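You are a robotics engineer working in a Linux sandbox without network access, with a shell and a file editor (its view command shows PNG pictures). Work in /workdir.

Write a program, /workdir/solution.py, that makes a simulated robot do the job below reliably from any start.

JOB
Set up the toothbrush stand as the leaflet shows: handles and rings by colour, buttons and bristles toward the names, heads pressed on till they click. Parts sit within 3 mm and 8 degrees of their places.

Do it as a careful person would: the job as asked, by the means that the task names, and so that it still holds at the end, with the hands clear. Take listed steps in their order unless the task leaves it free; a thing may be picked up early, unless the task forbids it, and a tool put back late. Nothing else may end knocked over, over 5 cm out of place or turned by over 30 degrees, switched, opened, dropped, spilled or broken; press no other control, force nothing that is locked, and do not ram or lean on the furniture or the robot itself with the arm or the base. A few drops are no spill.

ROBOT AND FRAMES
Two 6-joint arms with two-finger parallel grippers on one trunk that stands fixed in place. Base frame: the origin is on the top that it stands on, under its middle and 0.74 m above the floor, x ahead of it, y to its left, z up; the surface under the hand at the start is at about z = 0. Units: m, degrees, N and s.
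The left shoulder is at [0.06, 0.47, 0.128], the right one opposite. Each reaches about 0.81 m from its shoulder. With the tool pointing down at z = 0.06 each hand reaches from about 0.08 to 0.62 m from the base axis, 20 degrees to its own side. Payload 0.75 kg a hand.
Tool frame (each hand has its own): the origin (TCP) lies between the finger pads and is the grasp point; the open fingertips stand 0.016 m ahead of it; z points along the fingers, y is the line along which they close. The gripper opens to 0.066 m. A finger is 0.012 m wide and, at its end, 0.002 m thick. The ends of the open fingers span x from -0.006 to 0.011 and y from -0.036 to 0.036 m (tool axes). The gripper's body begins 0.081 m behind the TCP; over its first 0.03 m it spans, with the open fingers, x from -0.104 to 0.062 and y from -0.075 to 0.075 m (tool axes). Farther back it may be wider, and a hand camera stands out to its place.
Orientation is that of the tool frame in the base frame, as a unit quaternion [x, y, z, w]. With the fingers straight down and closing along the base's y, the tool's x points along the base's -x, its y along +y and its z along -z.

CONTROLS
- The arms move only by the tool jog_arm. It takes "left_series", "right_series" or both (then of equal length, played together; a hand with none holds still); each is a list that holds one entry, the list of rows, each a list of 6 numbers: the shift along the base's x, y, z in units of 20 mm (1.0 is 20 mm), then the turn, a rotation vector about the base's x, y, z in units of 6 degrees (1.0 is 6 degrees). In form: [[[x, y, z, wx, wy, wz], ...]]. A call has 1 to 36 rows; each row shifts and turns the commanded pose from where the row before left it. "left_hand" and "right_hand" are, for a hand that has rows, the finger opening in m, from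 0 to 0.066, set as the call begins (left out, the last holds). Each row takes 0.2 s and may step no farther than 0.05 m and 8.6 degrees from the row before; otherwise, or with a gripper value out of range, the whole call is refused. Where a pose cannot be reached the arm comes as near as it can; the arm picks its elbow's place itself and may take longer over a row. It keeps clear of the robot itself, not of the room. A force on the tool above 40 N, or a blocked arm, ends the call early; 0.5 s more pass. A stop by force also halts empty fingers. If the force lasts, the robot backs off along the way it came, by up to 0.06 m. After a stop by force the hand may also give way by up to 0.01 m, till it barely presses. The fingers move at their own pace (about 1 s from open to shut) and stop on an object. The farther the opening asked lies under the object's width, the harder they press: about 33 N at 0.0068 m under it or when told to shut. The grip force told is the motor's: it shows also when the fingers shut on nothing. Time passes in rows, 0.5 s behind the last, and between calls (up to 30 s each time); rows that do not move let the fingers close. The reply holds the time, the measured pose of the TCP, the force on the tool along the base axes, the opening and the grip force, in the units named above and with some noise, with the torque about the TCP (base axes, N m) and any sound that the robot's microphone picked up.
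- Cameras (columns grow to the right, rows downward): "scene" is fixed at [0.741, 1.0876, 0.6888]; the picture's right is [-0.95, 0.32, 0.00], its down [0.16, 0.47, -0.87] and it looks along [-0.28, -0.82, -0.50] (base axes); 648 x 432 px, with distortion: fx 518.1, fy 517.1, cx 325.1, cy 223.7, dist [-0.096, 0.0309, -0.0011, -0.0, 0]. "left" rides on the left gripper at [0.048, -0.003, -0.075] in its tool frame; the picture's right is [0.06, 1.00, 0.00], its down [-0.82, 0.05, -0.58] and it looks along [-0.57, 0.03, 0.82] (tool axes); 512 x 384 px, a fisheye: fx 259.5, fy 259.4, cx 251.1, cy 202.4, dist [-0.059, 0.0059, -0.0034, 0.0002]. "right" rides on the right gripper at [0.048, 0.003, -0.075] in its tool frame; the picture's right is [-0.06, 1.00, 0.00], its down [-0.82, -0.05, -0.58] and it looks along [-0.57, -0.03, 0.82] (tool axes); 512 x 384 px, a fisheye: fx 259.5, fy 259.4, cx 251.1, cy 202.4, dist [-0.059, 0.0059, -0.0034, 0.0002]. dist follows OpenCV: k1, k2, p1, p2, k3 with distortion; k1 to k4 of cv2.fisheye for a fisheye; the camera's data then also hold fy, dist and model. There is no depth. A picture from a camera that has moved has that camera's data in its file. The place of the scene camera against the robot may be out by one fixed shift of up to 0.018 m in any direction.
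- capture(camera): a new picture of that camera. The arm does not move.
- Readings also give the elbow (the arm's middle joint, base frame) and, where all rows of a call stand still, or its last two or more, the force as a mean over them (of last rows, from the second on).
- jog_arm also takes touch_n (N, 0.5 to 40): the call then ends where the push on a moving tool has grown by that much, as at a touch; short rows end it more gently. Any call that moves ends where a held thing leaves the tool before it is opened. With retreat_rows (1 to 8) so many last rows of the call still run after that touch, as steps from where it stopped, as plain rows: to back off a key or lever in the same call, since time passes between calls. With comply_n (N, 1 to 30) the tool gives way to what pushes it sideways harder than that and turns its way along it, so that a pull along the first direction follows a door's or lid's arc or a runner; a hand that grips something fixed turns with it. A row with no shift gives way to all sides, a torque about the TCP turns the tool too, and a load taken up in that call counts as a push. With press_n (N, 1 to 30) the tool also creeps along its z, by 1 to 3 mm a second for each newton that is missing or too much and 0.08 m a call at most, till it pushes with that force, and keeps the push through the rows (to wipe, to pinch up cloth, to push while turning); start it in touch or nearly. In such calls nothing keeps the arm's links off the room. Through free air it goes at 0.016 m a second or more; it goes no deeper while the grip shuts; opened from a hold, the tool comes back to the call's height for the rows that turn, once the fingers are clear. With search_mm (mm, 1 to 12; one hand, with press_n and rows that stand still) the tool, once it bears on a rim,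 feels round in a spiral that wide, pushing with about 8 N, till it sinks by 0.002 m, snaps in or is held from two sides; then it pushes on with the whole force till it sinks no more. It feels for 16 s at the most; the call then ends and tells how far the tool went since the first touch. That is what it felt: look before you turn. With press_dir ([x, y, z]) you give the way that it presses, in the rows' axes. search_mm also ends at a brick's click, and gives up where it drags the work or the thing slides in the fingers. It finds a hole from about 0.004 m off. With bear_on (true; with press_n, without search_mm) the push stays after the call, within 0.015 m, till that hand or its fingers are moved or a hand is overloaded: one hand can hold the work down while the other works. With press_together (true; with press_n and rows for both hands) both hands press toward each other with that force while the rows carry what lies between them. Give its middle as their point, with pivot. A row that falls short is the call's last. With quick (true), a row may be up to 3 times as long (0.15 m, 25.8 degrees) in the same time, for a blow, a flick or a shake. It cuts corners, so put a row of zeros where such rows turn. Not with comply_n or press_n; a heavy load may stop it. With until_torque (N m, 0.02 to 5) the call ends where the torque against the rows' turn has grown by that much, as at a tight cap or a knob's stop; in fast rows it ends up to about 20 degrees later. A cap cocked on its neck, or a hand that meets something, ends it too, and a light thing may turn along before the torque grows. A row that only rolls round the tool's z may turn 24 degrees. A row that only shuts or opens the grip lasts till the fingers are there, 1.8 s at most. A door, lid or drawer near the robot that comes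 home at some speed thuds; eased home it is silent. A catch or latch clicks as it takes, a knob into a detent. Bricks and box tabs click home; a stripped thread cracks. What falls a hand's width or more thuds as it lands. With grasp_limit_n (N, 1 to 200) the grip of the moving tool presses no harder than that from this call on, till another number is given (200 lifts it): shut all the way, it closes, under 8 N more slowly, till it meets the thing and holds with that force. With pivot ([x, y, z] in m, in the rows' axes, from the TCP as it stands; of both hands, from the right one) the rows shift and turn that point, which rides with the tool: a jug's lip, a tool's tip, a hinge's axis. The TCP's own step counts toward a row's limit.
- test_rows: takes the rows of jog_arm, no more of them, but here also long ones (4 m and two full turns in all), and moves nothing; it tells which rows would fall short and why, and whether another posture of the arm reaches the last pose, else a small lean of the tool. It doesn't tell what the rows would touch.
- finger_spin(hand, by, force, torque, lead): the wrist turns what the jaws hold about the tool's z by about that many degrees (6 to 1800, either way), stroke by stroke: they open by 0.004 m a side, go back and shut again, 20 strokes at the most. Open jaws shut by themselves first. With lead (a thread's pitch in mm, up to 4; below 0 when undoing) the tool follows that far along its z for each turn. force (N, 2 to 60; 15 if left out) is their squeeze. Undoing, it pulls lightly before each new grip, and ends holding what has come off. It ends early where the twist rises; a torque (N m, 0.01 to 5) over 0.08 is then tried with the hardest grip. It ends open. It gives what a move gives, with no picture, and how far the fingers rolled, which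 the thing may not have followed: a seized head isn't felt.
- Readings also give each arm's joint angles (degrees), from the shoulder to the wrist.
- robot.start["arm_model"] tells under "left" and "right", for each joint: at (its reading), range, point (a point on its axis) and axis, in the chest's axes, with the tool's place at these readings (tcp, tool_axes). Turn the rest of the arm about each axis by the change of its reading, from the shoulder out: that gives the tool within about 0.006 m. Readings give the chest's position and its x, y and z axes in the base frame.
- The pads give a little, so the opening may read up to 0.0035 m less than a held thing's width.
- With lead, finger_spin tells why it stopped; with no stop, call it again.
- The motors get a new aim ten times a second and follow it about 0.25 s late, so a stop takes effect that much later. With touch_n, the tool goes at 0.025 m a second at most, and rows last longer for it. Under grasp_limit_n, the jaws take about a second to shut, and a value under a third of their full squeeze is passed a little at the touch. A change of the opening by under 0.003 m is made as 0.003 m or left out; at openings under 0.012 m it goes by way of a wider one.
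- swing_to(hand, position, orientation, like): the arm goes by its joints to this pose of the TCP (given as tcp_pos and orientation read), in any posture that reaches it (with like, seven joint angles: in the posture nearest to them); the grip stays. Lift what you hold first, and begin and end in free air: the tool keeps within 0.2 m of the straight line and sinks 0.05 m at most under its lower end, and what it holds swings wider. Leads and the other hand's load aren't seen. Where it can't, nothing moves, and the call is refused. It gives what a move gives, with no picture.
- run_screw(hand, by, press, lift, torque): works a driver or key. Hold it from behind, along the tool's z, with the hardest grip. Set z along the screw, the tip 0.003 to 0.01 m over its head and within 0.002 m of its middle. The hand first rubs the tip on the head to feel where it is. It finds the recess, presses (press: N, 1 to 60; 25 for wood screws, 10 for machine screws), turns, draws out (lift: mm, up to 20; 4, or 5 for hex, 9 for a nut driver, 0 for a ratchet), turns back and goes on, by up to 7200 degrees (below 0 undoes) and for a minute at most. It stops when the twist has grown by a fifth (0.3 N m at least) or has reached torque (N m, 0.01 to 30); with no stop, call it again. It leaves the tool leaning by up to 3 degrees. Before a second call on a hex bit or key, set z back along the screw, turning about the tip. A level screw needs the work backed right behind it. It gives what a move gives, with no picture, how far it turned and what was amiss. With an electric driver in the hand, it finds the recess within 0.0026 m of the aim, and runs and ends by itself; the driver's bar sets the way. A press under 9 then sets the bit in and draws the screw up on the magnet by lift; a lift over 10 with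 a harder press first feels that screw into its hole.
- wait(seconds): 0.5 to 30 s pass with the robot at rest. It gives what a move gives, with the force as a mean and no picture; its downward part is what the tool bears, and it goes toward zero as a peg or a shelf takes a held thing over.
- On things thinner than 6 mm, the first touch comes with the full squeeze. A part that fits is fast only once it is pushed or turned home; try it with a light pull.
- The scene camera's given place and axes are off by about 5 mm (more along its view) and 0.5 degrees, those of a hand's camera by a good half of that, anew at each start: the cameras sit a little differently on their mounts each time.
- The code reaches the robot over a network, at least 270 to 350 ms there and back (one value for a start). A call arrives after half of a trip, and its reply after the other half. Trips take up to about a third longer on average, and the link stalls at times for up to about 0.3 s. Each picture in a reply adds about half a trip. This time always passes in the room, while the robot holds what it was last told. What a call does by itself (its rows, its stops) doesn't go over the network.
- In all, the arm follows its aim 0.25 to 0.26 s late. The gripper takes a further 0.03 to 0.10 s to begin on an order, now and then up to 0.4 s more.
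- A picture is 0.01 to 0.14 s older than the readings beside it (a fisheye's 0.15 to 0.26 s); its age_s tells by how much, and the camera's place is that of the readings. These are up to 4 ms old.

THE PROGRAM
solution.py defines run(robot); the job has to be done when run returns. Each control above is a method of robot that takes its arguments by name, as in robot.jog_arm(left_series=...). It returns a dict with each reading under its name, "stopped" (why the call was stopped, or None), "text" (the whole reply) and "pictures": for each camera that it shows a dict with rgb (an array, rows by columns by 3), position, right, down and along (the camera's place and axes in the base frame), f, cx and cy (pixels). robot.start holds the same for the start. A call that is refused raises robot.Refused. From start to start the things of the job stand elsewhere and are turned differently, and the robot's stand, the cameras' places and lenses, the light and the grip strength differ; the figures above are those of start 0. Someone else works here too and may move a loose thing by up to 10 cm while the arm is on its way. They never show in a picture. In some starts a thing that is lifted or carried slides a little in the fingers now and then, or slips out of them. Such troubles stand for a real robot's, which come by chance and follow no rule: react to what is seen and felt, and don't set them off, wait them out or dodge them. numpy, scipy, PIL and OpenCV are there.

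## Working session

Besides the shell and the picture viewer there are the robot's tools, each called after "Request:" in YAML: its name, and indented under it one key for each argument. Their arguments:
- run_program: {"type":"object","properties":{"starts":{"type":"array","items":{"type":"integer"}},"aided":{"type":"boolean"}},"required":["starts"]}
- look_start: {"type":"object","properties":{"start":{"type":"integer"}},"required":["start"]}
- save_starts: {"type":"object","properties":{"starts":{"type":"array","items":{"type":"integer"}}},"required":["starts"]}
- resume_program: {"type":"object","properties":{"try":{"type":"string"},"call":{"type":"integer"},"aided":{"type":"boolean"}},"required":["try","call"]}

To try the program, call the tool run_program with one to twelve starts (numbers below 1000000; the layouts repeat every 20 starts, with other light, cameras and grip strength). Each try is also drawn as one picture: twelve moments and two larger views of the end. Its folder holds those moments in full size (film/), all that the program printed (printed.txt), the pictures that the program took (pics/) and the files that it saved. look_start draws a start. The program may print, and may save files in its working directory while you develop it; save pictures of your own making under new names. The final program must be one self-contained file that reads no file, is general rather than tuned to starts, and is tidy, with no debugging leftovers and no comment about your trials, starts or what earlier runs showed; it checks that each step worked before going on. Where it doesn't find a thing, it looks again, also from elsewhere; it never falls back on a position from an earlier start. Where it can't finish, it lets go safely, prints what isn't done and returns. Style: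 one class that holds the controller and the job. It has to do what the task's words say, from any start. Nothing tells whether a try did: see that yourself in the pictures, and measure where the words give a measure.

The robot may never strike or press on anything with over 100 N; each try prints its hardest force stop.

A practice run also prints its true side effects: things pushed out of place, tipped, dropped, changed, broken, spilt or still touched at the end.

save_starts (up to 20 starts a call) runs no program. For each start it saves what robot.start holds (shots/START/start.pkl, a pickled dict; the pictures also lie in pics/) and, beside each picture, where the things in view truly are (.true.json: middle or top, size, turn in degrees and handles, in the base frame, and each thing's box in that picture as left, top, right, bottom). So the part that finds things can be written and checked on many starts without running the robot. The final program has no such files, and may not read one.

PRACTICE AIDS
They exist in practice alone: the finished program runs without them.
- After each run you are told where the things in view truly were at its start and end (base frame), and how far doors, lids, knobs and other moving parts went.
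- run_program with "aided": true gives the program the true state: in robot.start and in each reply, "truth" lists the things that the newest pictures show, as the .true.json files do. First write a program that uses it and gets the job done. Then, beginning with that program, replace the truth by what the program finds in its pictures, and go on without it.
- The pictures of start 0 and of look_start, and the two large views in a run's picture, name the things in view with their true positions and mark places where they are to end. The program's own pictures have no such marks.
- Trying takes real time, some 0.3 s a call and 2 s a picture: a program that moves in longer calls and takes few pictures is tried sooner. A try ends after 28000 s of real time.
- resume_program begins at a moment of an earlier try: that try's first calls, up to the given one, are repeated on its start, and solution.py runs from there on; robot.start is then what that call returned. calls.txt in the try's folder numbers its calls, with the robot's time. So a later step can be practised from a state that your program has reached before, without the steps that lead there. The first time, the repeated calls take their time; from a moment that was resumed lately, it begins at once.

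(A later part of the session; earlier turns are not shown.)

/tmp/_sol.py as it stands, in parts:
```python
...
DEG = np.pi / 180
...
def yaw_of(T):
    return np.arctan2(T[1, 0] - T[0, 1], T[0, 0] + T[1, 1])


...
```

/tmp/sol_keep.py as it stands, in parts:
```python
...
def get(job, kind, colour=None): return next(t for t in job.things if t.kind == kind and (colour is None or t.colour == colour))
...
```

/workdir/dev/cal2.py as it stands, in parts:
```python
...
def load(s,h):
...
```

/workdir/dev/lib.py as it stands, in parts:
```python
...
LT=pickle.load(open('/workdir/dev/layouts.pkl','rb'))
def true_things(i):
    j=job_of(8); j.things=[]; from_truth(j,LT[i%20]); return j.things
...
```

```bash
cd /workdir && cat src/50_motion.py src/55_looking.py dev/aid.py dev/exp4.py dev/build.sh
```

```text
    # ------------------------------------------------------------ keeping clear

    def distances(self, hand, points, skip=()):
        """How far points are from the slabs, and from all else that stands on the table."""
        other = HANDS[hand == 'left']
        balls = [POST_BALLS, self.robot_balls(other, self.arms[other].q, self.arms[other].opening) + [0, 0, 0, 0.01]]
        slabs = rest = np.ones(points.shape[:-1])
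        for thing in self.things:
            if any(thing is skipped for skipped in skip) or thing.hand == hand or thing.lost:
                continue
            if thing.kind in SLABS:
                slabs = np.minimum(slabs, box_distance(points, thing.T, SLABS[thing.kind] * [0.5, 0.5, 1]))
            elif thing.kind == 'leaflet':
                rest = np.minimum(rest, solid_distance(points, carry(thing.T, LEAFLET_BULK)) - 0.005)
            else:
                balls.append(self.balls_of(thing))
        return slabs, np.minimum(rest, ball_distance(points, np.vstack(balls)))

    def clearance(self, hand, q, opening, load=None, skip=(), grasping=False):
        """The least distance from the arm in postures q to anything else.

        load is (kind, pose in the tool's frame) of what it carries. When grasping, the fingertips
        may come closer to the table and the slabs.
        """
        q = np.atleast_2d(q)
        balls = tool_balls(opening)
        tips = np.flatnonzero(balls[:, 2] > -0.02) if grasping else []
        if load:
            balls = np.vstack([balls, np.c_[carry(load[1], PART_BALLS[load[0]][:, :3]), PART_BALLS[load[0]][:, 3]]])
        tool, links = carry(forward(hand, q), balls[:, :3]), arm_balls(hand, q)
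        points = np.concatenate([tool, links], 1)
        radii = np.r_[balls[:, 3], np.full(links.shape[1], 0.035)]
        from_base = np.linalg.norm(points[..., :2] - SHOULDER[hand][:2], axis=-1)
        slabs, rest = self.distances(hand, points, skip)
        ground = np.minimum(slabs, points[..., 2] - self.ceiling * (from_base > 0.15))
        ground[:, tips] += 0.006
        ends = np.minimum(points[..., 1] - self.table[0, 1], self.table[1, 1] - points[..., 1]) + BEYOND_TABLE
        room = np.min([ground, rest, ends], 0)
        upper_arm = np.linalg.norm(tool[:, :, None] - links[:, None, :5], axis=-1).min(-1) - 0.035
        plate = np.hypot(np.maximum(from_base[:, :len(balls)] - 0.105, 0), np.maximum(tool[..., 2] - 0.012, 0))
        base = ball_distance(tool - SHOULDER[hand], BASE_BALLS)
        room[:, :len(balls)] = np.min([room[:, :len(balls)], upper_arm, plate, base], 0)
        return np.nan_to_num((room - radii).min(1), nan=-1)

    @staticmethod
    def ease(q):
        """How far postures are from the joints' ends, the stretched arm and the straight wrist."""
        low = np.maximum(JOINT_RANGE[0] + 6 * DEG, np.array([-180, -180, 24, -180, 14, -180]) * DEG)
        high = JOINT_RANGE[1] - np.array([6, 5, 8, 6, 6, 6]) * DEG
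        return np.nan_to_num(np.minimum(q - low, high - q).min(-1), nan=-1)

    def load_of(self, hand):
        thing = self.arms[hand].load
        return (thing.kind, thing.T) if thing else None

    def route(self, hand, goal):
        """Postures that lead from here to the posture goal through free air."""
        start, opening, load = self.true_joints(hand), self.arms[hand].opening, self.load_of(hand)
        ends = self.clearance(hand, [start, goal], opening, load)
        weights = np.array([0.5, 0.5, 0.35, 0.12, 0.15, 0.06])

        def through(corners):
            legs = [np.linspace(a, b, int(np.linalg.norm((b - a) * weights) / 0.012) + 2)[1:]
                    for a, b in zip([start] + corners, corners + [goal])]
            return np.vstack(legs)

        def shortfall(path):
            gone = np.cumsum(np.linalg.norm(np.diff(np.vstack([start, path]), axis=0) * weights, axis=1))
            wanted = np.minimum(np.minimum(ends[0] - 0.003 + 0.15 * gone, ends[1] - 0.003 + 0.15 * (gone[-1] - gone)), 0.03)
            return (wanted - self.clearance(hand, path, opening, load)).max()

        def raised(q, lift):
            for inward in (0, 0.4, 0.8, 1.2):
                T = forward(hand, q)
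                back = unit((SHOULDER[hand] - T[:3, 3]) * [1, 1, 0])
                above = backward(hand, shifted(T, lift * (UP + inward * back)))
                if self.ease(above) > -4 * DEG:
                    return [above]
            return []

        options = [raised(start, a) * (a > 0) + raised(goal, b) * (b > 0) for a, b in (
            (0, 0), (0.05, 0), (0, 0.05), (0.05, 0.05), (0.12, 0.05), (0.05, 0.12), (0.12, 0.12), (0.2, 0.1),
            (0.1, 0.2), (0.2, 0.2), (0.28, 0.28))]
        random = self.random
        for _ in range(150):
            middle = start + (goal - start) * random.uniform(0, 1, 6)
            middle[1:3] = random.uniform([-50, 45], [15, 100]) * DEG
            middle[4] = random.uniform(30, 100) * DEG
            options.append(raised(start, random.uniform(0.02, 0.15)) + [middle] + raised(goal, random.uniform(0.02, 0.15)))
        best = (0.012, None)
        for corners in options:
            path = through(corners)
            lacking = shortfall(path)
            if lacking <= 0:
                return path
            if lacking < best[0] and self.clearance(hand, path, opening, load).min() > min(0.006, ends.min() - 0.003):
                best = (lacking, path)
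        if best[1] is None:
            raise Setback('no free way for the ' + hand + ' arm')
        return best[1]

    # ------------------------------------------------------------ moving

    @staticmethod
    def friction(hand, q):
        """Half the band within which each joint's command may move without moving the joint."""
        return FRICTION + FRICTION_PER_LOAD * np.abs(weight_torque(hand, q))

    def send(self, hand, aims, pace=0.04, rest=2, **options):
        """Plays commanded poses as rows, no row longer than pace."""
        arm, rows = self.arms[hand], []
        for aim in aims:
            d = gap(arm.aim, aim)
            n = int(max(np.linalg.norm(d[:3]) / pace, np.linalg.norm(d[3:]) / (8 * DEG))) + 1
            rows += [(d / n / np.array([0.02] * 3 + [6 * DEG] * 3)).tolist()] * n
            arm.aim = aim
        rows += [[0.0] * 6] * rest
        for i in range(0, len(rows), 36):
            self.take_reading(self.robot.jog_arm(**{hand + '_series': [rows[i:i + 36]]}, **options))
            if self.reading['stopped']:
                arm.aim = self.read_pose(hand)
                arm.doubt[:, 0, 0] += DEG ** 2
                raise Setback(f'the {hand} arm was stopped: {self.reading["stopped"]}')

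    def follow(self, hand, path, pace=0.04, touching=False, push=np.zeros(6), **options):
        """Leads the joints along true postures, making up for their sag and their friction.

        push holds further torques for the joints. Unless the tool is touching something, what the
        joints then fall short by is learnt for the next move.
        """
        arm = self.arms[hand]
        before = last = arm.q
        way, aims = np.zeros(6), []
        for true in path:
            q = true - self.joint_error(hand, true)
            moving = np.abs(q - last) > 0.02 * DEG
            way, last = np.where(moving, np.sign(q - last), way), np.where(moving, q, last)
            friction = self.friction(hand, q)
            lead = arm.lag[:, 0] + arm.lag[:, 1] * friction * way + SAG * (push - weight_torque(hand, q))
            aims.append(forward(hand, q + lead))
        self.send(hand, aims, pace, **options)
        if not touching:
            short, moved = q - arm.q, arm.q - before
            if np.abs(short).max() > 8 * DEG:
                raise Setback(f'the {hand} arm did not arrive')
            slipped = np.sign(moved) * ((way == 0) & (np.abs(moved) > 0.3 * DEG))
            slope = np.c_[np.abs(way + slipped), friction * (way + slipped)]
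            arm.doubt += np.diag([0.012 * np.abs(moved).max() + 0.03 * DEG, 0.02]) ** 2
            spread = np.einsum('jab,jb->ja', arm.doubt, slope)
            gain = spread / ((spread * slope).sum(1) + self.scatter(hand, q) ** 2)[:, None]
            arm.lag = arm.lag + gain * (short - arm.lag[:, 1] * friction * slipped)[:, None]
            arm.doubt -= gain[:, :, None] * spread[:, None]

    def scatter(self, hand, q):
        """How far from its aim each joint comes to rest by chance."""
        return 0.08 * DEG + 0.2 * self.friction(hand, q)

    def posture_for(self, hand, T):
        """The true posture near the present one that puts the tool at T."""
        return joints_near(hand, nudged(T, -self.arms[hand].error[WANDER]), self.true_joints(hand))

    def line(self, hand, T, point=PAD, step=0.004, force=0.0, **options):
        """Moves the tool straight to T, there to push down with the given force.

        Each joint that moves adds scatter, so those that would help less than that in bringing the
        given point of the tool to its place are held still.
        """
        here, start = self.tool(hand), self.true_joints(hand)
        d = gap(here, T)
        n = int(max(np.linalg.norm(d[:3]) / step, np.linalg.norm(d[3:]) / (2 * DEG))) + 1
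        parts = np.r_[0.1, np.arange(1, n + 1)] / n if n > 1 else np.ones(1)
        path = np.array([self.posture_for(hand, nudged(here, d * part)) for part in parts])
        J = lever(T[:3, :3] @ point) @ jacobian(hand, path[-1])
        matters = J * np.array([1, 1, 0.3, 0.03, 0.03, 0.02])[:, None]
        noise = np.square(matters * self.scatter(hand, start)).sum(0)
        options_of_joints = []
        for used in JOINT_SETS:
            change = (start - path[-1]) * ~used
            change[used] = np.linalg.lstsq(matters[:, used], -matters @ change, rcond=None)[0]
            options_of_joints.append((np.square(matters @ change).sum() + noise[used].sum(), used, change))
        _, used, change = min(options_of_joints, key=lambda option: option[0])
        path = np.where(used, path + parts[:, None] * change, start)
        self.follow(hand, path, push=-force * J[2], **options)

    def miss(self, hand, T, point=PAD):
        """How far the given point of the tool is from where it is at pose T."""
        return carry(self.tool(hand), point) - carry(T, point)

    def settle(self, hand, T, point=PAD, tolerance=0.0004, tries=8):
        """Brings the tool to T, till the given point of it is over its place within tolerance."""
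        for attempt in range(tries):
            off = np.linalg.norm(self.miss(hand, T, point) * [1, 1, 0.3])
            if off < tolerance * (1 + attempt / tries) and np.linalg.norm(gap(self.tool(hand), T)[3:]) < 1.5 * DEG:
                return True
            self.line(hand, T, point)
        return False

    def travel(self, hand, T):
        goal = backward(hand, T)
        if self.ease(goal) < -5 * DEG:
            raise Setback(f'out of the {hand} arm\'s reach')
        self.go_to_posture(hand, goal)

    def go_to_posture(self, hand, goal):
        path = self.route(hand, goal)
        keep = np.unique(np.r_[np.arange(1, len(path), 2), len(path) - 2, len(path) - 1].clip(0))
        self.follow(hand, path[keep], rest=3)

    def fingers(self, hand, opening, force=200):
        self.send(hand, [], rest=6, grasp_limit_n=force, **{hand + '_hand': float(np.clip(opening, 0, OPEN))})

    # ------------------------------------------------------------ choosing where to look from

    def sight(self, hand, cameras, points, skip=()):
        """Which of the points the hand's camera would see from each of these poses."""
        view = self.arms[hand].view
        self.aim_view(view)
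        mask, load = self.hand_mask(view, self.arms[hand].opening), self.load_of(hand)
        if load:
            balls = PART_BALLS[load[0]]
            self.draw_balls(mask, view, np.c_[carry(view.T @ inverse(self.mount(hand)) @ load[1], balls[:, :3]), balls[:, 3]])
        clear = cv2.erode(1 - mask.astype(np.float32), np.ones((25, 25)), borderValue=0)
        seen = sample(clear, pixels(view, carry(inverse(cameras), points))) > 0.5
        i, j = np.nonzero(seen)
        toward = cameras[i, :3, 3] - points[j]
        far, gone = np.linalg.norm(toward, axis=1), np.full(len(i), 0.004)
        for _ in range(12 if len(i) else 0):
            room = np.minimum(*self.distances(hand, points[j] + toward * (gone / far)[:, None], skip))
            seen[i, j] &= room > 0
            gone = np.minimum(gone + np.maximum(room, 0.006), far)
        return seen

    def viewpoint(self, hand, points, span, near, views=(), skip=()):
        """A posture close to near from which the camera sees the points well, and otherwise than in views."""
        n, random, mount = 3000, self.random, self.mount(hand)
        R = hand_axes(random.uniform(-np.pi, np.pi, n), random.uniform(-20, 55, n) * DEG)
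        ray = unit(np.c_[random.uniform(-0.35, 0.35, n), random.uniform(-0.5, -0.15, n), np.ones(n)]) @ mount[:3, :3].T
        reach = mount[:3, 3] + ray * random.uniform(*span, (n, 1))
        tools = pose(points[random.integers(len(points), size=n)] - np.einsum('nij,nj->ni', R, reach), R)
        q = backward(hand, tools)
        apart = np.linalg.norm((q - near) * [1, 1, 1, 0.6, 0.6, 0.3], axis=1)
        order = np.flatnonzero(self.ease(q) > 0)
        order = order[np.argsort(apart[order] * random.uniform(0.2, 1, len(order)))][:250]
        order = order[self.clearance(hand, q[order], self.arms[hand].opening, self.load_of(hand)) > 0.025][:60]
        if not len(order):
            return None
        cameras = tools[order] @ mount
        toward = cameras[:, None, :3, 3] - points
        worth = self.sight(hand, cameras, points, skip) / (0.1 + np.linalg.norm(toward, axis=-1))
        for view in views:
            shown = sample(1 - view.blocked.astype(np.float32), project(view, points)) > 0.5
            alike = np.maximum((unit(toward) * unit(view.T[:3, 3] - points)).sum(-1), 0) ** 3
            worth = worth * (1 - 0.8 * shown * alike)
        worth = worth.sum(1) * np.exp(-0.35 * apart[order])
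        return q[order[worth.argmax()]] if worth.max() > 0 else None

    def look(self, hand, points, span, near=None, views=(), skip=()):
        """Goes to a good viewpoint and takes a picture; None where there is none."""
        q = self.viewpoint(hand, points, span, self.true_joints(hand) if near is None else near, views, skip)
        if q is None:
            return None
        self.go_to_posture(hand, q)
        return self.capture(hand)

    def park(self, hand):
        if np.abs(self.true_joints(hand) - PARKED).max() > 5 * DEG:
            self.go_to_posture(hand, PARKED)

    def rise(self, hand, height):
        """Lifts the tool straight up to this height, leaning it outward as far as its reach asks."""
        tool = self.tool(hand)
        axis = np.cross(unit((tool[:3, 3] - SHOULDER[hand]) * [1, 1, 0]), UP)
        lifted = [nudged(tool, np.r_[max(height - tool[2, 3], 0) * UP, axis * lean]) for lean in np.arange(0, 50, 5) * DEG]
        ease = self.ease(backward(hand, np.array(lifted)))
        self.line(hand, lifted[np.minimum(ease, 0).argmax()], step=0.02)

    def table_points(self, spacing, margin=0.03):
        x, y = (np.arange(low + margin, high - margin, spacing) for low, high in self.table.T)
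        return np.stack(np.meshgrid(x, y, [0.015]), -1).reshape(-1, 3)


# ================= development only =================
import pickle, sys, time
np.set_printoptions(precision=4, suppress=True, linewidth=170)
class Tap:
    def __init__(s, robot):
        s.r = robot; s.start = robot.start; s.Refused = robot.Refused; s.log = []; s.truth = {}; s.note(robot.start); s.tag = ''
        if len(s.start.get('pictures') or {}) < 3:
            s.start = dict(robot.wait(seconds=.5)); s.start['pictures'] = {}; s.start['truth'] = []
            for c in ('scene', 'left', 'right'):
                r = robot.capture(camera=c); s.start['pictures'][c] = r['pictures'][c]
                s.start['truth'] += [t for t in r.get('truth', []) if not any(o['name'] == t['name'] and o['centre'] == t['centre'] for o in s.start['truth'])]
    def note(s, r):
        s.last_truth = r.get('truth', [])
    def __getattr__(s, name):
        def f(**kw):
            r = getattr(s.r, name)(**kw); s.log.append((name, kw, {k: v for k, v in r.items() if k != 'pictures'}, s.tag))
            if 'truth' in r: s.note(r)
            if name == 'capture': s.picture = r['pictures'][kw['camera']]
            if name == 'jog_arm':
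                extra = [l for l in r['text'].split('\n') if not l.startswith(('clock', 'left_', 'right_', 'chest', 'left joints allow', 'right joints allow', 'stops so far'))]
                if extra: LOG('   TEXT', len(s.log), extra)
            return r
        return f
_logf = open('trace.txt', 'w')
def LOG(*a):
    print(*a, file=_logf, flush=True)
KIND = {'stand': 'stand', 'handle block': 'block', 'peg board': 'board', 'leaflet': 'leaflet', 'brush handle': 'handle', 'marker ring': 'ring', 'brush head': 'head', 'rinse cup': 'cup'}
def kind_of(t):
    return next((v for k, v in KIND.items() if t['name'].endswith(k)), None)
def from_truth(job, truth):
    for t in truth:
        k = kind_of(t)
        if not k: continue
        c = np.array(t['centre']); c[2] = t['foot_top_z'][0]; T = upright(c, t['yaw'] * DEG)
        if k == 'head': T = T @ pose([0, 0.0025, 0])
        job.reset(job.new_thing(k, t['name'].split()[0] if k in ('handle', 'ring') else None), T, [.0005, .0005, .0001, .001, .001, .006])
    kinds = [t.kind for t in job.things]
    if 'block' not in kinds:
        H = [t for t in job.things if t.kind == 'handle']; P = np.array([t.T[:3, 3] for t in H]); d = np.linalg.svd(P - P.mean(0))[2][0]
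        job.reset(job.new_thing('block'), upright(P.mean(0) * [1, 1, 0], np.arctan2(d[1], d[0]) + np.pi / 2), [.002] * 6)
    if 'board' not in kinds:
        H = [t for t in job.things if t.kind == 'head']; P = np.array([t.T[:3, 3] for t in H])
        job.reset(job.new_thing('board'), upright(P.mean(0) * [1, 1, 0], yaw_of(H[0].T)) @ pose([-0.028, 0, 0]), [.002] * 6)
def tr(job, name, near=None):
    L = [t for t in job.robot.last_truth if name in t['name']]
    if near is not None: L = sorted(L, key=lambda t: np.linalg.norm(np.array(t['centre']) - near))[:1]
    return [(t['centre'], t['yaw'], t['tilt'], t['foot_top_z']) for t in L]
MM = np.array([1e3, 1e3, 1e3, 57.3, 57.3, 57.3])
def run(robot):
    robot = Tap(robot); job = ToothbrushJob(robot); rec = []
    def keep(v): rec.append(dict(cam=v.name, picture=robot.picture, stances=v.stances, truth=robot.last_truth)); return v
    try:
        st = next(t for t in robot.start['truth'] if t['name'].endswith('stand')); S = upright(np.array(st['centre']) * [1, 1, 0], st['yaw'] * DEG)
        for h in HANDS: job.fingers(h, OPEN); job.rise(h, UNSEEN_HEIGHT + .05); LOG(h, 'risen', job.tool(h)[:3, 3])
        for h in HANDS: job.park(h); v = keep(job.capture(h)); LOG('fingers', job.fit_fingers(v))
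        keep(job.capture('scene'))
        pts = job.table_points(.06); pts = pts[(np.abs(pts[:, 0] - S[0, 3]) < .3) & (np.abs(pts[:, 1]) < .5)]
        sp = carry(S, np.c_[np.linspace(-.16, .16, 40), np.zeros(40), np.full(40, .035)])
        for h in HANDS:
            views = []
            for k in range(3):
                t = time.time(); v = job.look(h, np.vstack([pts, sp]), (.35, .6), views=views); LOG(h, v is not None, job.tool(h)[:3, 3], time.time() - t)
                if v: views.append(keep(v)); job.fit_fingers(v)
            job.park(h)
    except Exception:
        import traceback; LOG(traceback.format_exc()); print(traceback.format_exc()[-300:])
    pickle.dump(dict(start=robot.start, rec=rec), open('rec.pkl', 'wb'))
#!/bin/bash
# usage: dev/build.sh [extra files]  -> solution.py
cd /workdir && cat src/*.py "$@" > solution.py && python3 -c "import ast;ast.parse(open('solution.py').read())" && wc -l solution.py
```

```bash
cd /workdir && cat dev/lib.py dev/helpers.py dev/exp3.py dev/t_survey.py dev/t_button.py
```

```text
import os,sys,pickle,json,glob,time
import numpy as np
_src=''.join(open(f).read() for f in sorted(glob.glob('/workdir/src/*.py')))+open('/workdir/dev/aid.py').read().replace("open('trace.txt', 'w')","sys.stdout")
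open('/tmp/_sol.py','w').write(_src)
exec(compile(_src,'/tmp/_sol.py','exec'))
def start_of(i): return pickle.load(open(f'/workdir/shots/{i}/start.pkl','rb'))
def truth_of(i,cams=('scene','left','right')):
    out=[]
    for c in cams:
        for t in json.load(open(f'/workdir/shots/{i}/pics/000_{c}.true.json'))['things']:
            if not any(t['name']==o['name'] and t['centre']==o['centre'] for o in out): out.append(t)
    return out
def job_of(i):
    class R: start=start_of(i); Refused=Exception
    return ToothbrushJob(R)
def save(path,img): cv2.imwrite(path,np.clip(img,0,255).astype(np.uint8)[...,::-1])
def tile(ims,c):
    h=max(i.shape[0] for i in ims); w=max(i.shape[1] for i in ims)
    ims=[np.pad(i,((0,h-i.shape[0]),(0,w-i.shape[1]),(0,0))) for i in ims]
    ims+= [np.zeros_like(ims[0])]*(-len(ims)%c)
    return np.vstack([np.hstack(ims[k:k+c]) for k in range(0,len(ims),c)])
def label(im,s):
    im=np.ascontiguousarray(np.clip(im,0,255).astype(np.uint8)); cv2.putText(im,str(s),(3,13),0,.45,(255,255,0),1,cv2.LINE_AA); return im
def shot_view(s):
    v=Record(name=s['cam'],image=s['image'].astype(np.float32),T=s['T'],focal=s['focal'],centre=s['centre'],dist=s['dist'],fisheye=s['fisheye'])
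    v.blocked=np.zeros(v.image.shape[:2],np.uint8); return v
def zoom(v,c,half,z,pts=()):
    x0,y0=int(c[0]-half[0]),int(c[1]-half[1])
    M=np.array([[z,0,-x0*z+(z-1)/2],[0,z,-y0*z+(z-1)/2]],float)
    im=cv2.warpAffine(np.clip(v.image,0,255).astype(np.uint8),M,(int(2*half[0]*z),int(2*half[1]*z)),flags=cv2.INTER_CUBIC)
    for uv,col in pts:
        for p in np.reshape(uv,(-1,2)):
            q=M@np.r_[p,1]
            if np.abs(q).max()<5000: cv2.circle(im,(int(q[0]*8),int(q[1]*8)),8,col,-1,cv2.LINE_AA,3)
    return im
def outline_px(v,kind,T,px=2.5):
    eye=carry(inverse(T),v.T[:3,3]); return project(v,carry(T,outline(kind,eye,px*np.linalg.norm(eye)/v.focal[0])[0]))
def rect(v,T,half,z0,z1,res,grid=.005,facing=None):
    eye=carry(inverse(T),v.T[:3,3]); b=np.arctan2(eye[1],eye[0]) if facing is None else facing; side=np.array([-np.sin(b),np.cos(b),0])
    u=np.arange(-half,half,res); z=np.arange(z1,z0,-res)
    im=sample(v.image,project(v,carry(T,u[None,:,None]*side+z[:,None,None]*UP))); im=np.ascontiguousarray(np.clip(im*255/np.percentile(im,99.5),0,255).astype(np.uint8))
    for k in np.arange(np.ceil(z0/grid),z1/grid):
        r=int(round((z1-k*grid)/res)); im[min(r,len(im)-1),::4]=(255,0,0)
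        if k%2==0: cv2.putText(im,'%d'%round(k*grid*1e3),(0,r),0,.4,(255,255,0))
    for k in np.arange(-2,3): 
        c=int(round((half+k*grid)/res))
        if 0<=c<im.shape[1]: im[::4,c]=(255,0,0)
    return im
def shots(run): return pickle.load(open(f'/workdir/runs/{run}/log.pkl','rb'))['shots']
def fake_job(s):
    """a job whose arm stands as in this shot, with exact camera"""
    job=job_of(8); h=s['cam']; a=job.arms[h]; a.q=backward(h,s['tool']); a.opening=s['opening']; a.mount=inverse(s['tool'])@s['T']
    job.arms[HANDS[h=='left']].q=PARKED; job.covariance*=1e-3; T=s['T']
    v=job.new_view(h,dict(rgb=s['image'],position=T[:3,3],right=T[:3,0],down=T[:3,1],along=T[:3,2],f=s['focal'][0],fy=s['focal'][1],cx=s['centre'][0],cy=s['centre'][1],dist=s['dist'],model='fisheye'))
    return job,v
def kind_name(n): return n.split()[-1]
RECS=sorted(glob.glob('/workdir/runs/01[46]_start*/rec.pkl'))
def merged(lists):
    out=[]
    for L in lists:
        for t in L:
            if kind_of(t) and not any(t['name']==o['name'] and np.linalg.norm(np.subtract(t['centre'],o['centre']))<.01 for o in out): out.append(t)
    return out
def layout_truth(i):
    L=[truth_of(k) for k in (i%20,i%20+40)]
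    for f in RECS:
        if int(f.split('start')[1].split('/')[0])%20==i%20: d=pickle.load(open(f,'rb')); L+=[x['truth'] for x in d['rec']]
    return merged(L)
def rec_job(f):
    d=pickle.load(open(f,'rb'))
    class R: start=d['start']; Refused=Exception
    return ToothbrushJob(R),d['rec']
def replay(job,x):
    for h,(q,o) in x['stances'].items(): job.arms[h].q,job.arms[h].opening=q,o
    return job.new_view(x['cam'],x['picture'])
LT=pickle.load(open('/workdir/dev/layouts.pkl','rb'))
def true_things(i):
    j=job_of(8); j.things=[]; from_truth(j,LT[i%20]); return j.things
def err(t,T,i):
    c=carry(T,[0,0,LENGTH.get(t.kind,0)/2]); L=[o for o in true_things(i) if o.name==t.name]
    if not L: return 'tilt %.0f at %s (no truth)'%(tilt_of(T)/DEG,c.round(3))
    o=min(L,key=lambda o:np.linalg.norm((o.T[:3,3]-c)[:2])); y=wrap(yaw_of(T)-yaw_of(o.T))
    if t.kind in('block','board'): y=wrap(2*y)/2
    return '%.0fmm'%(np.linalg.norm((o.T[:3,3]-c)[:2])*1e3)+(' y%.0f'%(y/DEG) if t.kind not in PROFILES else ' t%.0f'%(tilt_of(T)/DEG)*int(tilt_of(T)>0))
def draw_things(job,v,z=1):
    pts=[]
    for t in job.things:
        if t.lost: continue
        if t.kind=='leaflet': pts.append((project(v,carry(t.T,np.vstack([stroke(a,b,.01)[0] for a,b in zip(LEAFLET,np.roll(LEAFLET,1,0))]))),(255,0,0)))
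        else: pts.append((outline_px(v,t.kind,job.where(t),4),(255,0,0) if t.kind in SLABS else (0,255,0)))
    h,w=v.image.shape[:2]; return zoom(v,(w/2,h/2),(w/2,h/2),z,pts)
def get(job, kind, colour=None): return next(t for t in job.things if t.kind == kind and (colour is None or t.colour == colour))
MM = np.array([1e3, 1e3, 1e3, 57.3, 57.3, 57.3])
def see(job, v, st):
    S = job.seeming_slope(v, st); prior = S @ job.covariance @ S.T
    starts = [None] if np.trace(prior[:3, :3]) < .003 ** 2 else [np.r_[x, y, 0, 0, 0, 0] for x in np.arange(-.024, .025, .008) for y in np.arange(-.024, .025, .008)]
    F = [f for f in (job.fit(v, st, job.where(st), prior, s) for s in starts) if f]
    if not F: return
    f = max(F, key=lambda f: f.count); ok = f.support > .6 and f.count > 40 and job.absorb(v, st, f, 80)
    LOG('   see', st.name, v.name, f.count, round(f.support, 2), (f.nudge * MM).round(1), ok and round(f.odds))
def snap(job, h, tag, stand=True, also=()):
    job.robot.tag = tag; v = job.capture(h)
    if h != 'scene' and stand: see(job, v, get(job, 'stand'))
    for t in also:
        if t.kind == 'handle': see(job, v, t)
    job.shots.append(dict(tag=tag, cam=h, n=len(job.robot.log), image=v.image.astype(np.uint8), T=v.T, focal=v.focal, centre=v.centre, dist=v.dist, fisheye=v.fisheye, tool=job.tool(h) if h != 'scene' else None, opening=job.arms[h].opening if h != 'scene' else None, truth=job.robot.last_truth, things=[(t.name, job.where(t)) for t in job.things]))
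    return v
def park(job, h): job.go_to_posture(h, np.array([0, -35, 95, 0, 90, 0]) * DEG)
def calibrate(job, h):
    v = job.capture(h)
    LOG('fingers', job.fit_fingers(v), job.arms[h].error[MOUNT])
    c = get(job, 'stand').T[:3, 3]; az = np.arctan2(*(c - SHOULDER[h])[1::-1])
    for da, pitch, back, z in ((0, 10, .1, .2), (40, 25, .08, .16), (-40, 25, .08, .16), (0, 45, .12, .13), (80, 0, .03, .14), (-80, 0, .03, .14), (0, -10, 0, .12)):
        R = hand_axes(az + da * DEG, pitch * DEG); T = pose(c - back * about(2, az + da * DEG)[:, 0] + z * UP, R); q = backward(h, T)
        if job.ease(q) < 0 or job.clearance(h, q, OPEN)[0] < .03: continue
        job.travel(h, T); v = snap(job, h, 'cal'); job.fit_fingers(v)
    LOG(h, job.arms[h].error[OFFSETS] / DEG, job.arms[h].error[MOUNT])
def grasp_pose(az, pitch, height, depth):
    R = hand_axes(az, pitch); return pose(height * UP - R @ (PAD - depth * UP), R)
def say(job, h, what, T=None):
    r = job.reading; a = job.arms[h]
    job.states.append(dict(n=len(job.robot.log), what=what, h=h, q=a.q, aim=a.aim, tool=job.tool(h), T=T, F=r[h + '_ft_force'], M=r[h + '_ft_torque']))
    LOG(len(job.robot.log), what, 'miss' if T is not None else '', (gap(T, job.tool(h)) * MM).round(1) if T is not None else '', 'F', r[h + '_ft_force'], 'w', r[h + '_gripper_width'], r[h + '_finger_force'])
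def choose(job, h, thing, goal, height, depth, opening, pitches, azs=None, free=False, hover=.04):
    best = None
    for pitch in list(pitches) + [p for p in (0, 15, 30, 45, 60) if p not in pitches]:
        for az in (np.arange(0, 360, 15) if azs is None else azs):
            G = grasp_pose(az * DEG, pitch * DEG, height, depth)
            q = backward(h, np.array([thing.T @ G, shifted(thing.T @ G, hover * UP)]))
            if job.ease(q).min() < 0: continue
            c0 = job.clearance(h, q, opening, skip=[thing], apart=True).min()
            if c0 < .002: continue
            for spin in (np.arange(0, 360, 30) if free else [0]):
                g = goal @ upright([0, 0, 0], spin * DEG); q2 = backward(h, np.array([g @ G, shifted(g @ G, hover * UP)]))
                if job.ease(q2).min() < 0: continue
                c = min(c0, job.clearance(h, q2, opening, skip=[thing], apart=True).min())
                s = min(c, .012) * 100 - abs(pitch - pitches[0]) / 60 - abs(q2[0, 5]) * .1 - abs(q[0, 5]) * .05
                if c > .002 and (best is None or s > best[0]): best = (s, G, g, az, pitch, c)
    LOG('chosen', thing.name, best and best[3:]); return best[1:3]
def pick(job, h, thing, G, opening, hover=.04, lift=.04, force=200):
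    job.fingers(h, opening); T = thing.T @ G
    if thing.kind == 'handle': job.loosen(thing, [.001, .001, .0002, .015, .015, 0])
    job.travel(h, shifted(T, hover * UP)); snap(job, h, 'above ' + thing.name, False, [thing])
    job.line(h, shifted(T, .01 * UP)); snap(job, h, 'near ' + thing.name, False, [thing]); T = thing.T @ G if thing.kind != 'handle' else thing.T @ G
    job.line(h, T); say(job, h, 'down', T); job.settle(h, T); say(job, h, 'settled', T); snap(job, h, 'at ' + thing.name, False, [thing])
    job.fingers(h, 0, force); say(job, h, 'shut', T)
    job.reset(thing, inverse(job.tool(h)) @ thing.T, [.001] * 3 + [.02] * 3, h); job.arms[h].load = thing
    snap(job, h, 'shut ' + thing.name, False); LOG(tr(job, thing.name if thing.colour is None else thing.colour, job.where(thing)[:3, 3]))
    for k in (.005, .01, .02, lift):
        job.line(h, shifted(T, k * UP), touching=True); say(job, h, 'lift %g' % k, shifted(T, k * UP))
    snap(job, h, 'lifted ' + thing.name, False, [thing]); LOG(tr(job, thing.name if thing.colour is None else thing.colour, job.where(thing)[:3, 3]), job.where(thing)[:3, 3])
def let_go(job, h, thing, opening, up=.05):
    T = job.where(thing); job.fingers(h, opening); say(job, h, 'opened'); job.reset(thing, T, [.001] * 3 + [.02] * 3); job.arms[h].load = None
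    job.line(h, shifted(job.tool(h), up * UP), touching=True); say(job, h, 'up')
def lower(job, h, thing, goal, heights, name, pic=(), touching=True, stop=1):
    for z in heights:
        T = shifted(goal, z * UP) @ inverse(thing.T); job.line(h, T, step=.002, touching=touching); say(job, h, 'lower %g' % z, T)
        if z in pic: snap(job, h, 'lower ' + thing.name); LOG(tr(job, name, job.where(thing)[:3, 3]), job.where(thing)[:3, 3])
        if gap(T, job.tool(h))[2] > stop: return False
    return True
def hover_at(job, h, thing, goal, z, name):
    job.travel(h, shifted(goal, (z + .016) * UP) @ inverse(thing.T)); snap(job, h, 'over ' + thing.name, True, [thing])
    lower(job, h, thing, goal, [z + .01, z + .006, z + .003], name, touching=False); snap(job, h, 'hover ' + thing.name, True, [thing])
    lower(job, h, thing, goal, [z + .001, z], name, touching=False)
    T = shifted(goal, z * UP) @ inverse(thing.T); job.settle(h, T, thing.T[:3, 3]); say(job, h, 'hover', T); snap(job, h, 'hover ' + thing.name, True, [thing])
    LOG(tr(job, name, job.where(thing)[:3, 3]), job.where(thing)[:3, 3], goal[:3, 3])
def search(job, h, thing, goal, name, n=10, mm=3):
    job.send(h, [], rest=2, press_n=n, search_mm=mm, press_dir=[0, 0, -1]); say(job, h, 'searched', goal @ inverse(thing.T))
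    job.send(h, [], rest=3); say(job, h, 'still', goal @ inverse(thing.T))
    a = job.arms[h]; a.aim = forward(h, a.q + job.lead(h, a.q)[0] + a.trim); a.slack = np.zeros(6)
    snap(job, h, 'searched ' + thing.name); LOG(tr(job, name, job.where(thing)[:3, 3]), job.where(thing)[:3, 3])
def again(job, h, th, nm, f):
    for attempt in range(3):
        try: return f()
        except Setback as e:
            LOG('SETBACK', e); p = job.where(th)[:3, 3]; job.arms[h].load = None; job.reset(th, job.where(th), [.001] * 6); job.fingers(h, .05)
            job.line(h, shifted(job.tool(h), .05 * UP), touching=True); snap(job, h, 'lost', False); L = tr(job, nm, p); snap(job, 'scene', 'lost'); L = L or tr(job, nm, p); LOG(L)
            c, yaw, tilt, z = L[0]
            if tilt > 10 and th.kind != 'ring': return
            job.reset(th, upright([c[0], c[1], z[0]], yaw * DEG), [.001, .001, .0002, .002, .002, .01])
def run(robot):
    robot = Tap(robot); job = ToothbrushJob(robot); job.shots = []; job.states = []; job.table_ends = [-.70, .59]
    import json
    truth = []
    for c in ('scene', 'left', 'right'):
        for t in json.load(open(f'/workdir/shots/8/pics/000_{c}.true.json'))['things']:
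            if not any(t['name'] == o['name'] and t['centre'] == o['centre'] for o in truth): truth.append(t)
    from_truth(job, truth); st = get(job, 'stand'); h = 'right'
    for i in (2, 3):
        get(job, 'handle', COLOURS[i]).T = st.T @ pose([HOLE_X[i], 0, HOLE_FLOOR]); get(job, 'ring', COLOURS[i]).T = st.T @ pose([HOLE_X[i], 0, HOLE_FLOOR + SHOULDER_Z])
        job.loosen(get(job, 'handle', COLOURS[i]), [.0004, .0004, 0, .02, .02, 0])
    try:
        job.fingers(h, OPEN); job.line(h, shifted(job.tool(h), .06 * UP))
        calibrate(job, h)
        heads = sorted([t for t in job.things if t.kind == 'head'], key=lambda t: -t.T[0, 3])
        for th, i, pitches, height, depth in ((heads[0], 3, [0, 15, 30], .066, .004), (heads[1], 2, [45, 30], .03, .008)):
            hd = get(job, 'handle', COLOURS[i]); nm = 'fresh'
            goal = st.T @ pose([HOLE_X[i], 0, HOLE_FLOOR + HEAD_SEAT])
            G, goal = choose(job, h, th, goal, height, depth, .036, pitches, azs=[90, 270] if height > .05 else None)
            job.loosen(th, [.002, .002, .0001, .01, .01, .02]); job.fingers(h, .036)
            for d in (40, -40, 0):
                T = shifted(th.T @ grasp_pose(np.arctan2(G[1, 1], G[0, 1]) - np.pi / 2 + d * DEG, 30 * DEG, .06, -.05), .02 * UP)
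                if job.ease(backward(h, T)) > 0 and job.clearance(h, backward(h, T), .036)[0] > .015: job.travel(h, T); v = snap(job, h, 'view head', False); see(job, v, th)
            T = th.T @ G
            job.travel(h, shifted(T, .05 * UP)); see(job, snap(job, h, 'above', False), th)
            job.line(h, shifted(th.T @ G, .012 * UP)); see(job, snap(job, h, 'near', False), th); T = th.T @ G
            job.line(h, T); say(job, h, 'down', T); job.settle(h, T); say(job, h, 'settled', T); see(job, snap(job, h, 'at', False), th)
            job.fingers(h, 0); say(job, h, 'shut', T)
            job.reset(th, inverse(job.tool(h)) @ th.T, [.0007] * 3 + [.015] * 3, h); job.arms[h].load = th
            job.line(h, shifted(T, .03 * UP), touching=True); say(job, h, 'lift', shifted(T, .03 * UP)); see(job, snap(job, h, 'lifted', False), th); LOG(tr(job, nm, job.where(th)[:3, 3]), job.where(th)[:3, 3])
            def at(z, off=(0, 0)):
                tip = carry(hd.T, [0, 0, SHAFT_TOP]); return pose(tip + [off[0], off[1], z], goal[:3, :3]) @ inverse(th.T)
            def look(tag):
                v = snap(job, h, tag); see(job, v, th); see(job, v, hd); LOG('      ', tr(job, nm, job.where(th)[:3, 3]), job.where(th)[:3, 3], carry(hd.T, [0, 0, SHAFT_TOP]), tr(job, COLOURS[i] + ' brush'))
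            r = unit((goal[:3, 3] - SHOULDER[h]) * [1, 1, 0]); side = np.cross(UP, r)
            for off in (.04 * side, -.04 * side, .03 * r, -.03 * r):
                job.travel(h, at(.03, off)); look('view shaft')
            job.travel(h, at(.02)); job.line(h, at(.008), th.T[:3, 3]); look('over')
            offs = [(3, 0), (-3, 0), (0, 3), (0, -3), (2, 0), (-2, 0), (0, 2), (0, -2), (1.3, 0), (-1.3, 0), (0, 1.3), (0, -1.3), (.7, 0), (-.7, 0), (0, .7), (0, -.7), (0, 0), (0, 0), (0, 0), (0, 0)]
            for k, off in enumerate(offs):
                off = np.array(off) / 1000; p = th.T[:3, 3]; n = len(robot.log)
                job.line(h, at(.0025, off), p); job.settle(h, at(.002, off), p, .0003); m0 = job.miss(h, at(0), p); n = len(robot.log) - n
                job.line(h, at(-.004, off), p, step=.002, touching=True); m = job.miss(h, at(0), p)
                LOG('TRIAL', off * 1e3, n, 'before', (m0 * 1e3).round(1), 'after', (m * 1e3).round(1), job.reading[h + '_ft_force'])
                if k % 4 == 0 or m[2] < -.002: look('down')
                if k >= 16 and m[2] < -.002: break
                here = job.tool(h); job.line(h, shifted(here, (.005 - m[2]) * UP), p, touching=True)
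                if k % 2 or m[2] < -.002: look('up')
            else:
                LOG('no way in'); continue
            p = th.T[:3, 3]
            for z in (-.008, -.012, -.016, -.019, -.022):
                job.line(h, at(z), p, step=.002, touching=True); LOG('deeper', z, (job.miss(h, at(0), p) * 1e3).round(1), job.reading[h + '_ft_force'])
            look('deep')
            for F in (4, 8, 12, 16, 20, 24, 28, 32):
                job.line(h, at(min(job.miss(h, at(0), p)[2] - .001, -.022)), p, force=F, touching=True); LOG('press', F, (job.miss(h, at(0), p) * 1e3).round(1), job.reading[h + '_ft_force'], job.reading[h + '_gripper_width'])
                look('press %d' % F)
                if 'heard' in job.reading['text']: break
            job.line(h, job.tool(h), p, touching=True); say(job, h, 'eased'); look('eased')
            job.line(h, shifted(job.tool(h), .006 * UP), p, touching=True); say(job, h, 'pulled'); look('pulled')
            job.line(h, shifted(job.tool(h), -.006 * UP), p, touching=True); say(job, h, 'back')
            let_go(job, h, th, .036, .06); snap(job, h, 'placed'); LOG(tr(job, nm, goal[:3, 3]), goal[:3, 3])
    except Exception:
        import traceback; LOG(traceback.format_exc()); print(traceback.format_exc()[-300:])
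    pickle.dump(dict(shots=job.shots, states=job.states, log=robot.log), open('log.pkl', 'wb'))
exec(open('/workdir/dev/lib.py').read())
ims=[]
for f in RECS:
    i=int(f.split('start')[1].split('/')[0]); job,rec=rec_job(f); V=[]; t0=time.time()
    for x in rec:
        v=replay(job,x); V.append(v)
        if v.name!='scene': job.fit_fingers(v)
        else: job.find_table([v])
    V=V[2:]; t1=time.time(); ok=job.find_stand(V); t2=time.time(); job.find_table(V)
    S=job.search; sc={}
    def search(t,views):
        T,s=S(t,views); sc[id(t)]=s; return T,s
    job.search=search; job.find_all(V)
    print(i,'%.1f %.1f %.1f'%(t1-t0,t2-t1,time.time()-t2),len(ok),' | '.join('%s %.2f %s'%(t.kind[:3],sc.get(id(t),0),'LOST' if t.lost else err(t,t.T,i)[:10]) for t in job.things if t.kind in('leaflet','ring','block') or t.lost),min(sc[id(t)] for t in job.heads).round(2))
    out=[]
    for k,c in [('ring',c) for c in COLOURS]+[('head',None)]:
        t=job.new_thing(k,c); T,s=S(t,V); job.things.pop()
        if s>.3: out.append('%s %.2f %s t%.0f'%(t.name,s,T[:3,3].round(2),tilt_of(T)/DEG))
    print('   false',out); pickle.dump((job.things,[(v.name,v.T,v.image.astype(np.uint8),v.focal,v.centre,v.dist,v.fisheye) for v in V]),open(f'/tmp/surv{i}.pkl','wb'))
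    ims+=[label(draw_things(job,v,.75),i) for v in V]
save('/tmp/m.png',tile(ims[:12],4)); pickle.dump(ims,open('/tmp/ims.pkl','wb'))
exec(open('/workdir/dev/lib.py').read())
for f in RECS:
    i=int(f.split('start')[1].split('/')[0]); job,rec=rec_job(f); V=[]
    for x in rec:
        v=replay(job,x); V.append(v)
        if v.name!='scene': job.fit_fingers(v)
        else: job.find_table([v])
    V=V[2:]; job.find_stand(V); job.find_table(V); job.things=[t for t in job.things if t.kind not in('ring','head','cup')]; job.find_all(V); out=[err(job.leaflet,job.leaflet.T,i)]
    for t in job.handles:
        o=[o for o in true_things(i) if o.name==t.name][0]; e=[]
        for v in V:
            t.facing=False
            if job.observe(v,t) and job.see_button(v,t): e.append(round(wrap(yaw_of(t.T)-yaw_of(o.T))/DEG,1))
        out.append('%s %s'%(t.hue,np.array(e)))
    print(i,*out)
```

View /workdir/start0/pics/000_scene.png

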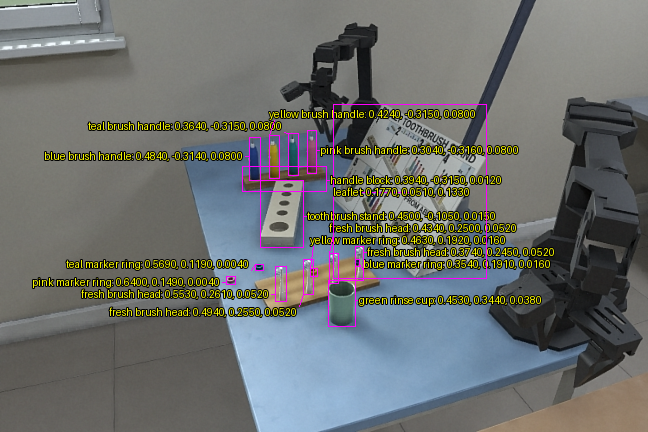

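```bash
cd /workdir && python3 - <<'E'
import pickle
d=pickle.load(open('runs/013_start8/log.pkl','rb'))
for n,kw,r,tag in d['log']:
    if 'heard' in r.get('text',''):
        print(n,[k for k in r.keys()]); print(r['text']); break
E
ls runs; python3 - <<'E'
exec(open('/workdir/dev/lib.py').read())
for i in range(20):
    T=true_things(i); k=[t.kind for t in T]
    s=[t for t in T if t.kind=='stand'][0]
    print(i,len(T),{x:k.count(x) for x in ('handle','ring','head','cup','leaflet') if k.count(x) not in ((4,) if x in('handle','ring','head') else (1,))},s.T[:2,3].round(2),round(yaw_of(s.T)/DEG),[(t['name'],t['tilt']) for t in LT[i] if t.get('tilt',0)>5])
E
```

```text
jog_arm ['stopped', 'text', 'clock', 'left_tcp_pos', 'left_orientation', 'left_ft_force', 'left_mean force', 'left_ft_torque', 'left_gripper_width', 'left_finger_force', 'left_joint angles', 'left_elbow', 'right_tcp_pos', 'right_orientation', 'right_ft_force', 'right_mean force', 'right_ft_torque', 'right_gripper_width', 'right_finger_force', 'right_joint angles', 'right_elbow', "right joints allow a turn about the tool's z of", 'chest position', 'chest axes', 'heard', 'truth']
clock: 802.2
left_tcp_pos: [0.2801, 0.4757, 0.3675]
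left_orientation: [0.004, 0.971, 0.0, 0.24]
left_ft_force: [2.7, -1.2, 2.7]
left_mean force: [2.15, -0.71, 2.95]
left_ft_torque: [-0.01, -0.04, -0.09]
left_gripper_width: 0.0499
left_finger_force: 0.0
left_joint angles: [-2.7, -37.7, 0.0, 99.4, 1.4, 90.7, -2.9]
left_elbow: [-0.076, 0.4629, 0.402]
right_tcp_pos: [0.1795, -0.0729, 0.2176]
right_orientation: [0.053, 0.998, 0.004, -0.025]
right_ft_force: [-0.4, 0.9, 15.8]
right_mean force: [-0.44, -0.74, 15.29]
right_ft_torque: [-0.09, 0.02, -0.01]
right_gripper_width: 0.0099
right_finger_force: 30.7
right_joint angles: [71.8, 11.0, 0.0, 77.9, 3.0, 91.5, 77.9]
right_elbow: [0.096, -0.36, 0.4109]
right joints allow a turn about the tool's z of: [90.0, -250.0]
chest position: [-0.0, -0.0001, 0.1279]
chest axes: [[1.0, 0.0, 0.0001], [0.0, 1.0, 0.0], [-0.0001, 0.0, 1.0]]
heard: snap
002_start8
003_start13
004_start10
004_start11
004_start17
005_start11
006_start11
007_start11
008_start11
009_start11
010_start31
010_start8
011_start8
012_start8
013_start8
014_start20
014_start21
014_start22
014_start36
016_start24
016_start25
016_start31
016_start32
016_start35
0 17 {} [ 0.45 -0.1 ] 69 []
1 17 {} [0.13 0.04] 101 []
2 17 {} [ 0.12 -0.05] 83 [('teal marker ring', 90)]
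3 16 {'leaflet': 0} [ 0.15 -0.07] -87 []
4 17 {} [ 0.11 -0.04] 85 [('blue marker ring', 90)]
5 17 {} [0.46 0.  ] 149 [('blue marker ring', 53)]
6 16 {'leaflet': 0} [ 0.22 -0.05] -56 []
7 16 {'leaflet': 0} [0.13 0.04] -91 []
8 17 {} [ 0.19 -0.04] -101 []
9 17 {} [ 0.41 -0.07] 122 []
10 17 {} [0.4  0.02] 75 []
11 17 {} [ 0.17 -0.02] -96 []
12 17 {} [0.17 0.06] -90 [('pink marker ring', 180)]
13 17 {} [ 0.45 -0.1 ] 101 []
14 17 {} [ 0.39 -0.09] 66 []
15 17 {} [ 0.14 -0.05] -90 [('blue marker ring', 90)]
16 17 {} [ 0.17 -0.05] -88 []
17 17 {} [ 0.38 -0.04] 88 []
18 17 {} [ 0.48 -0.04] 80 []
19 17 {} [ 0.45 -0.11] 102 []
```

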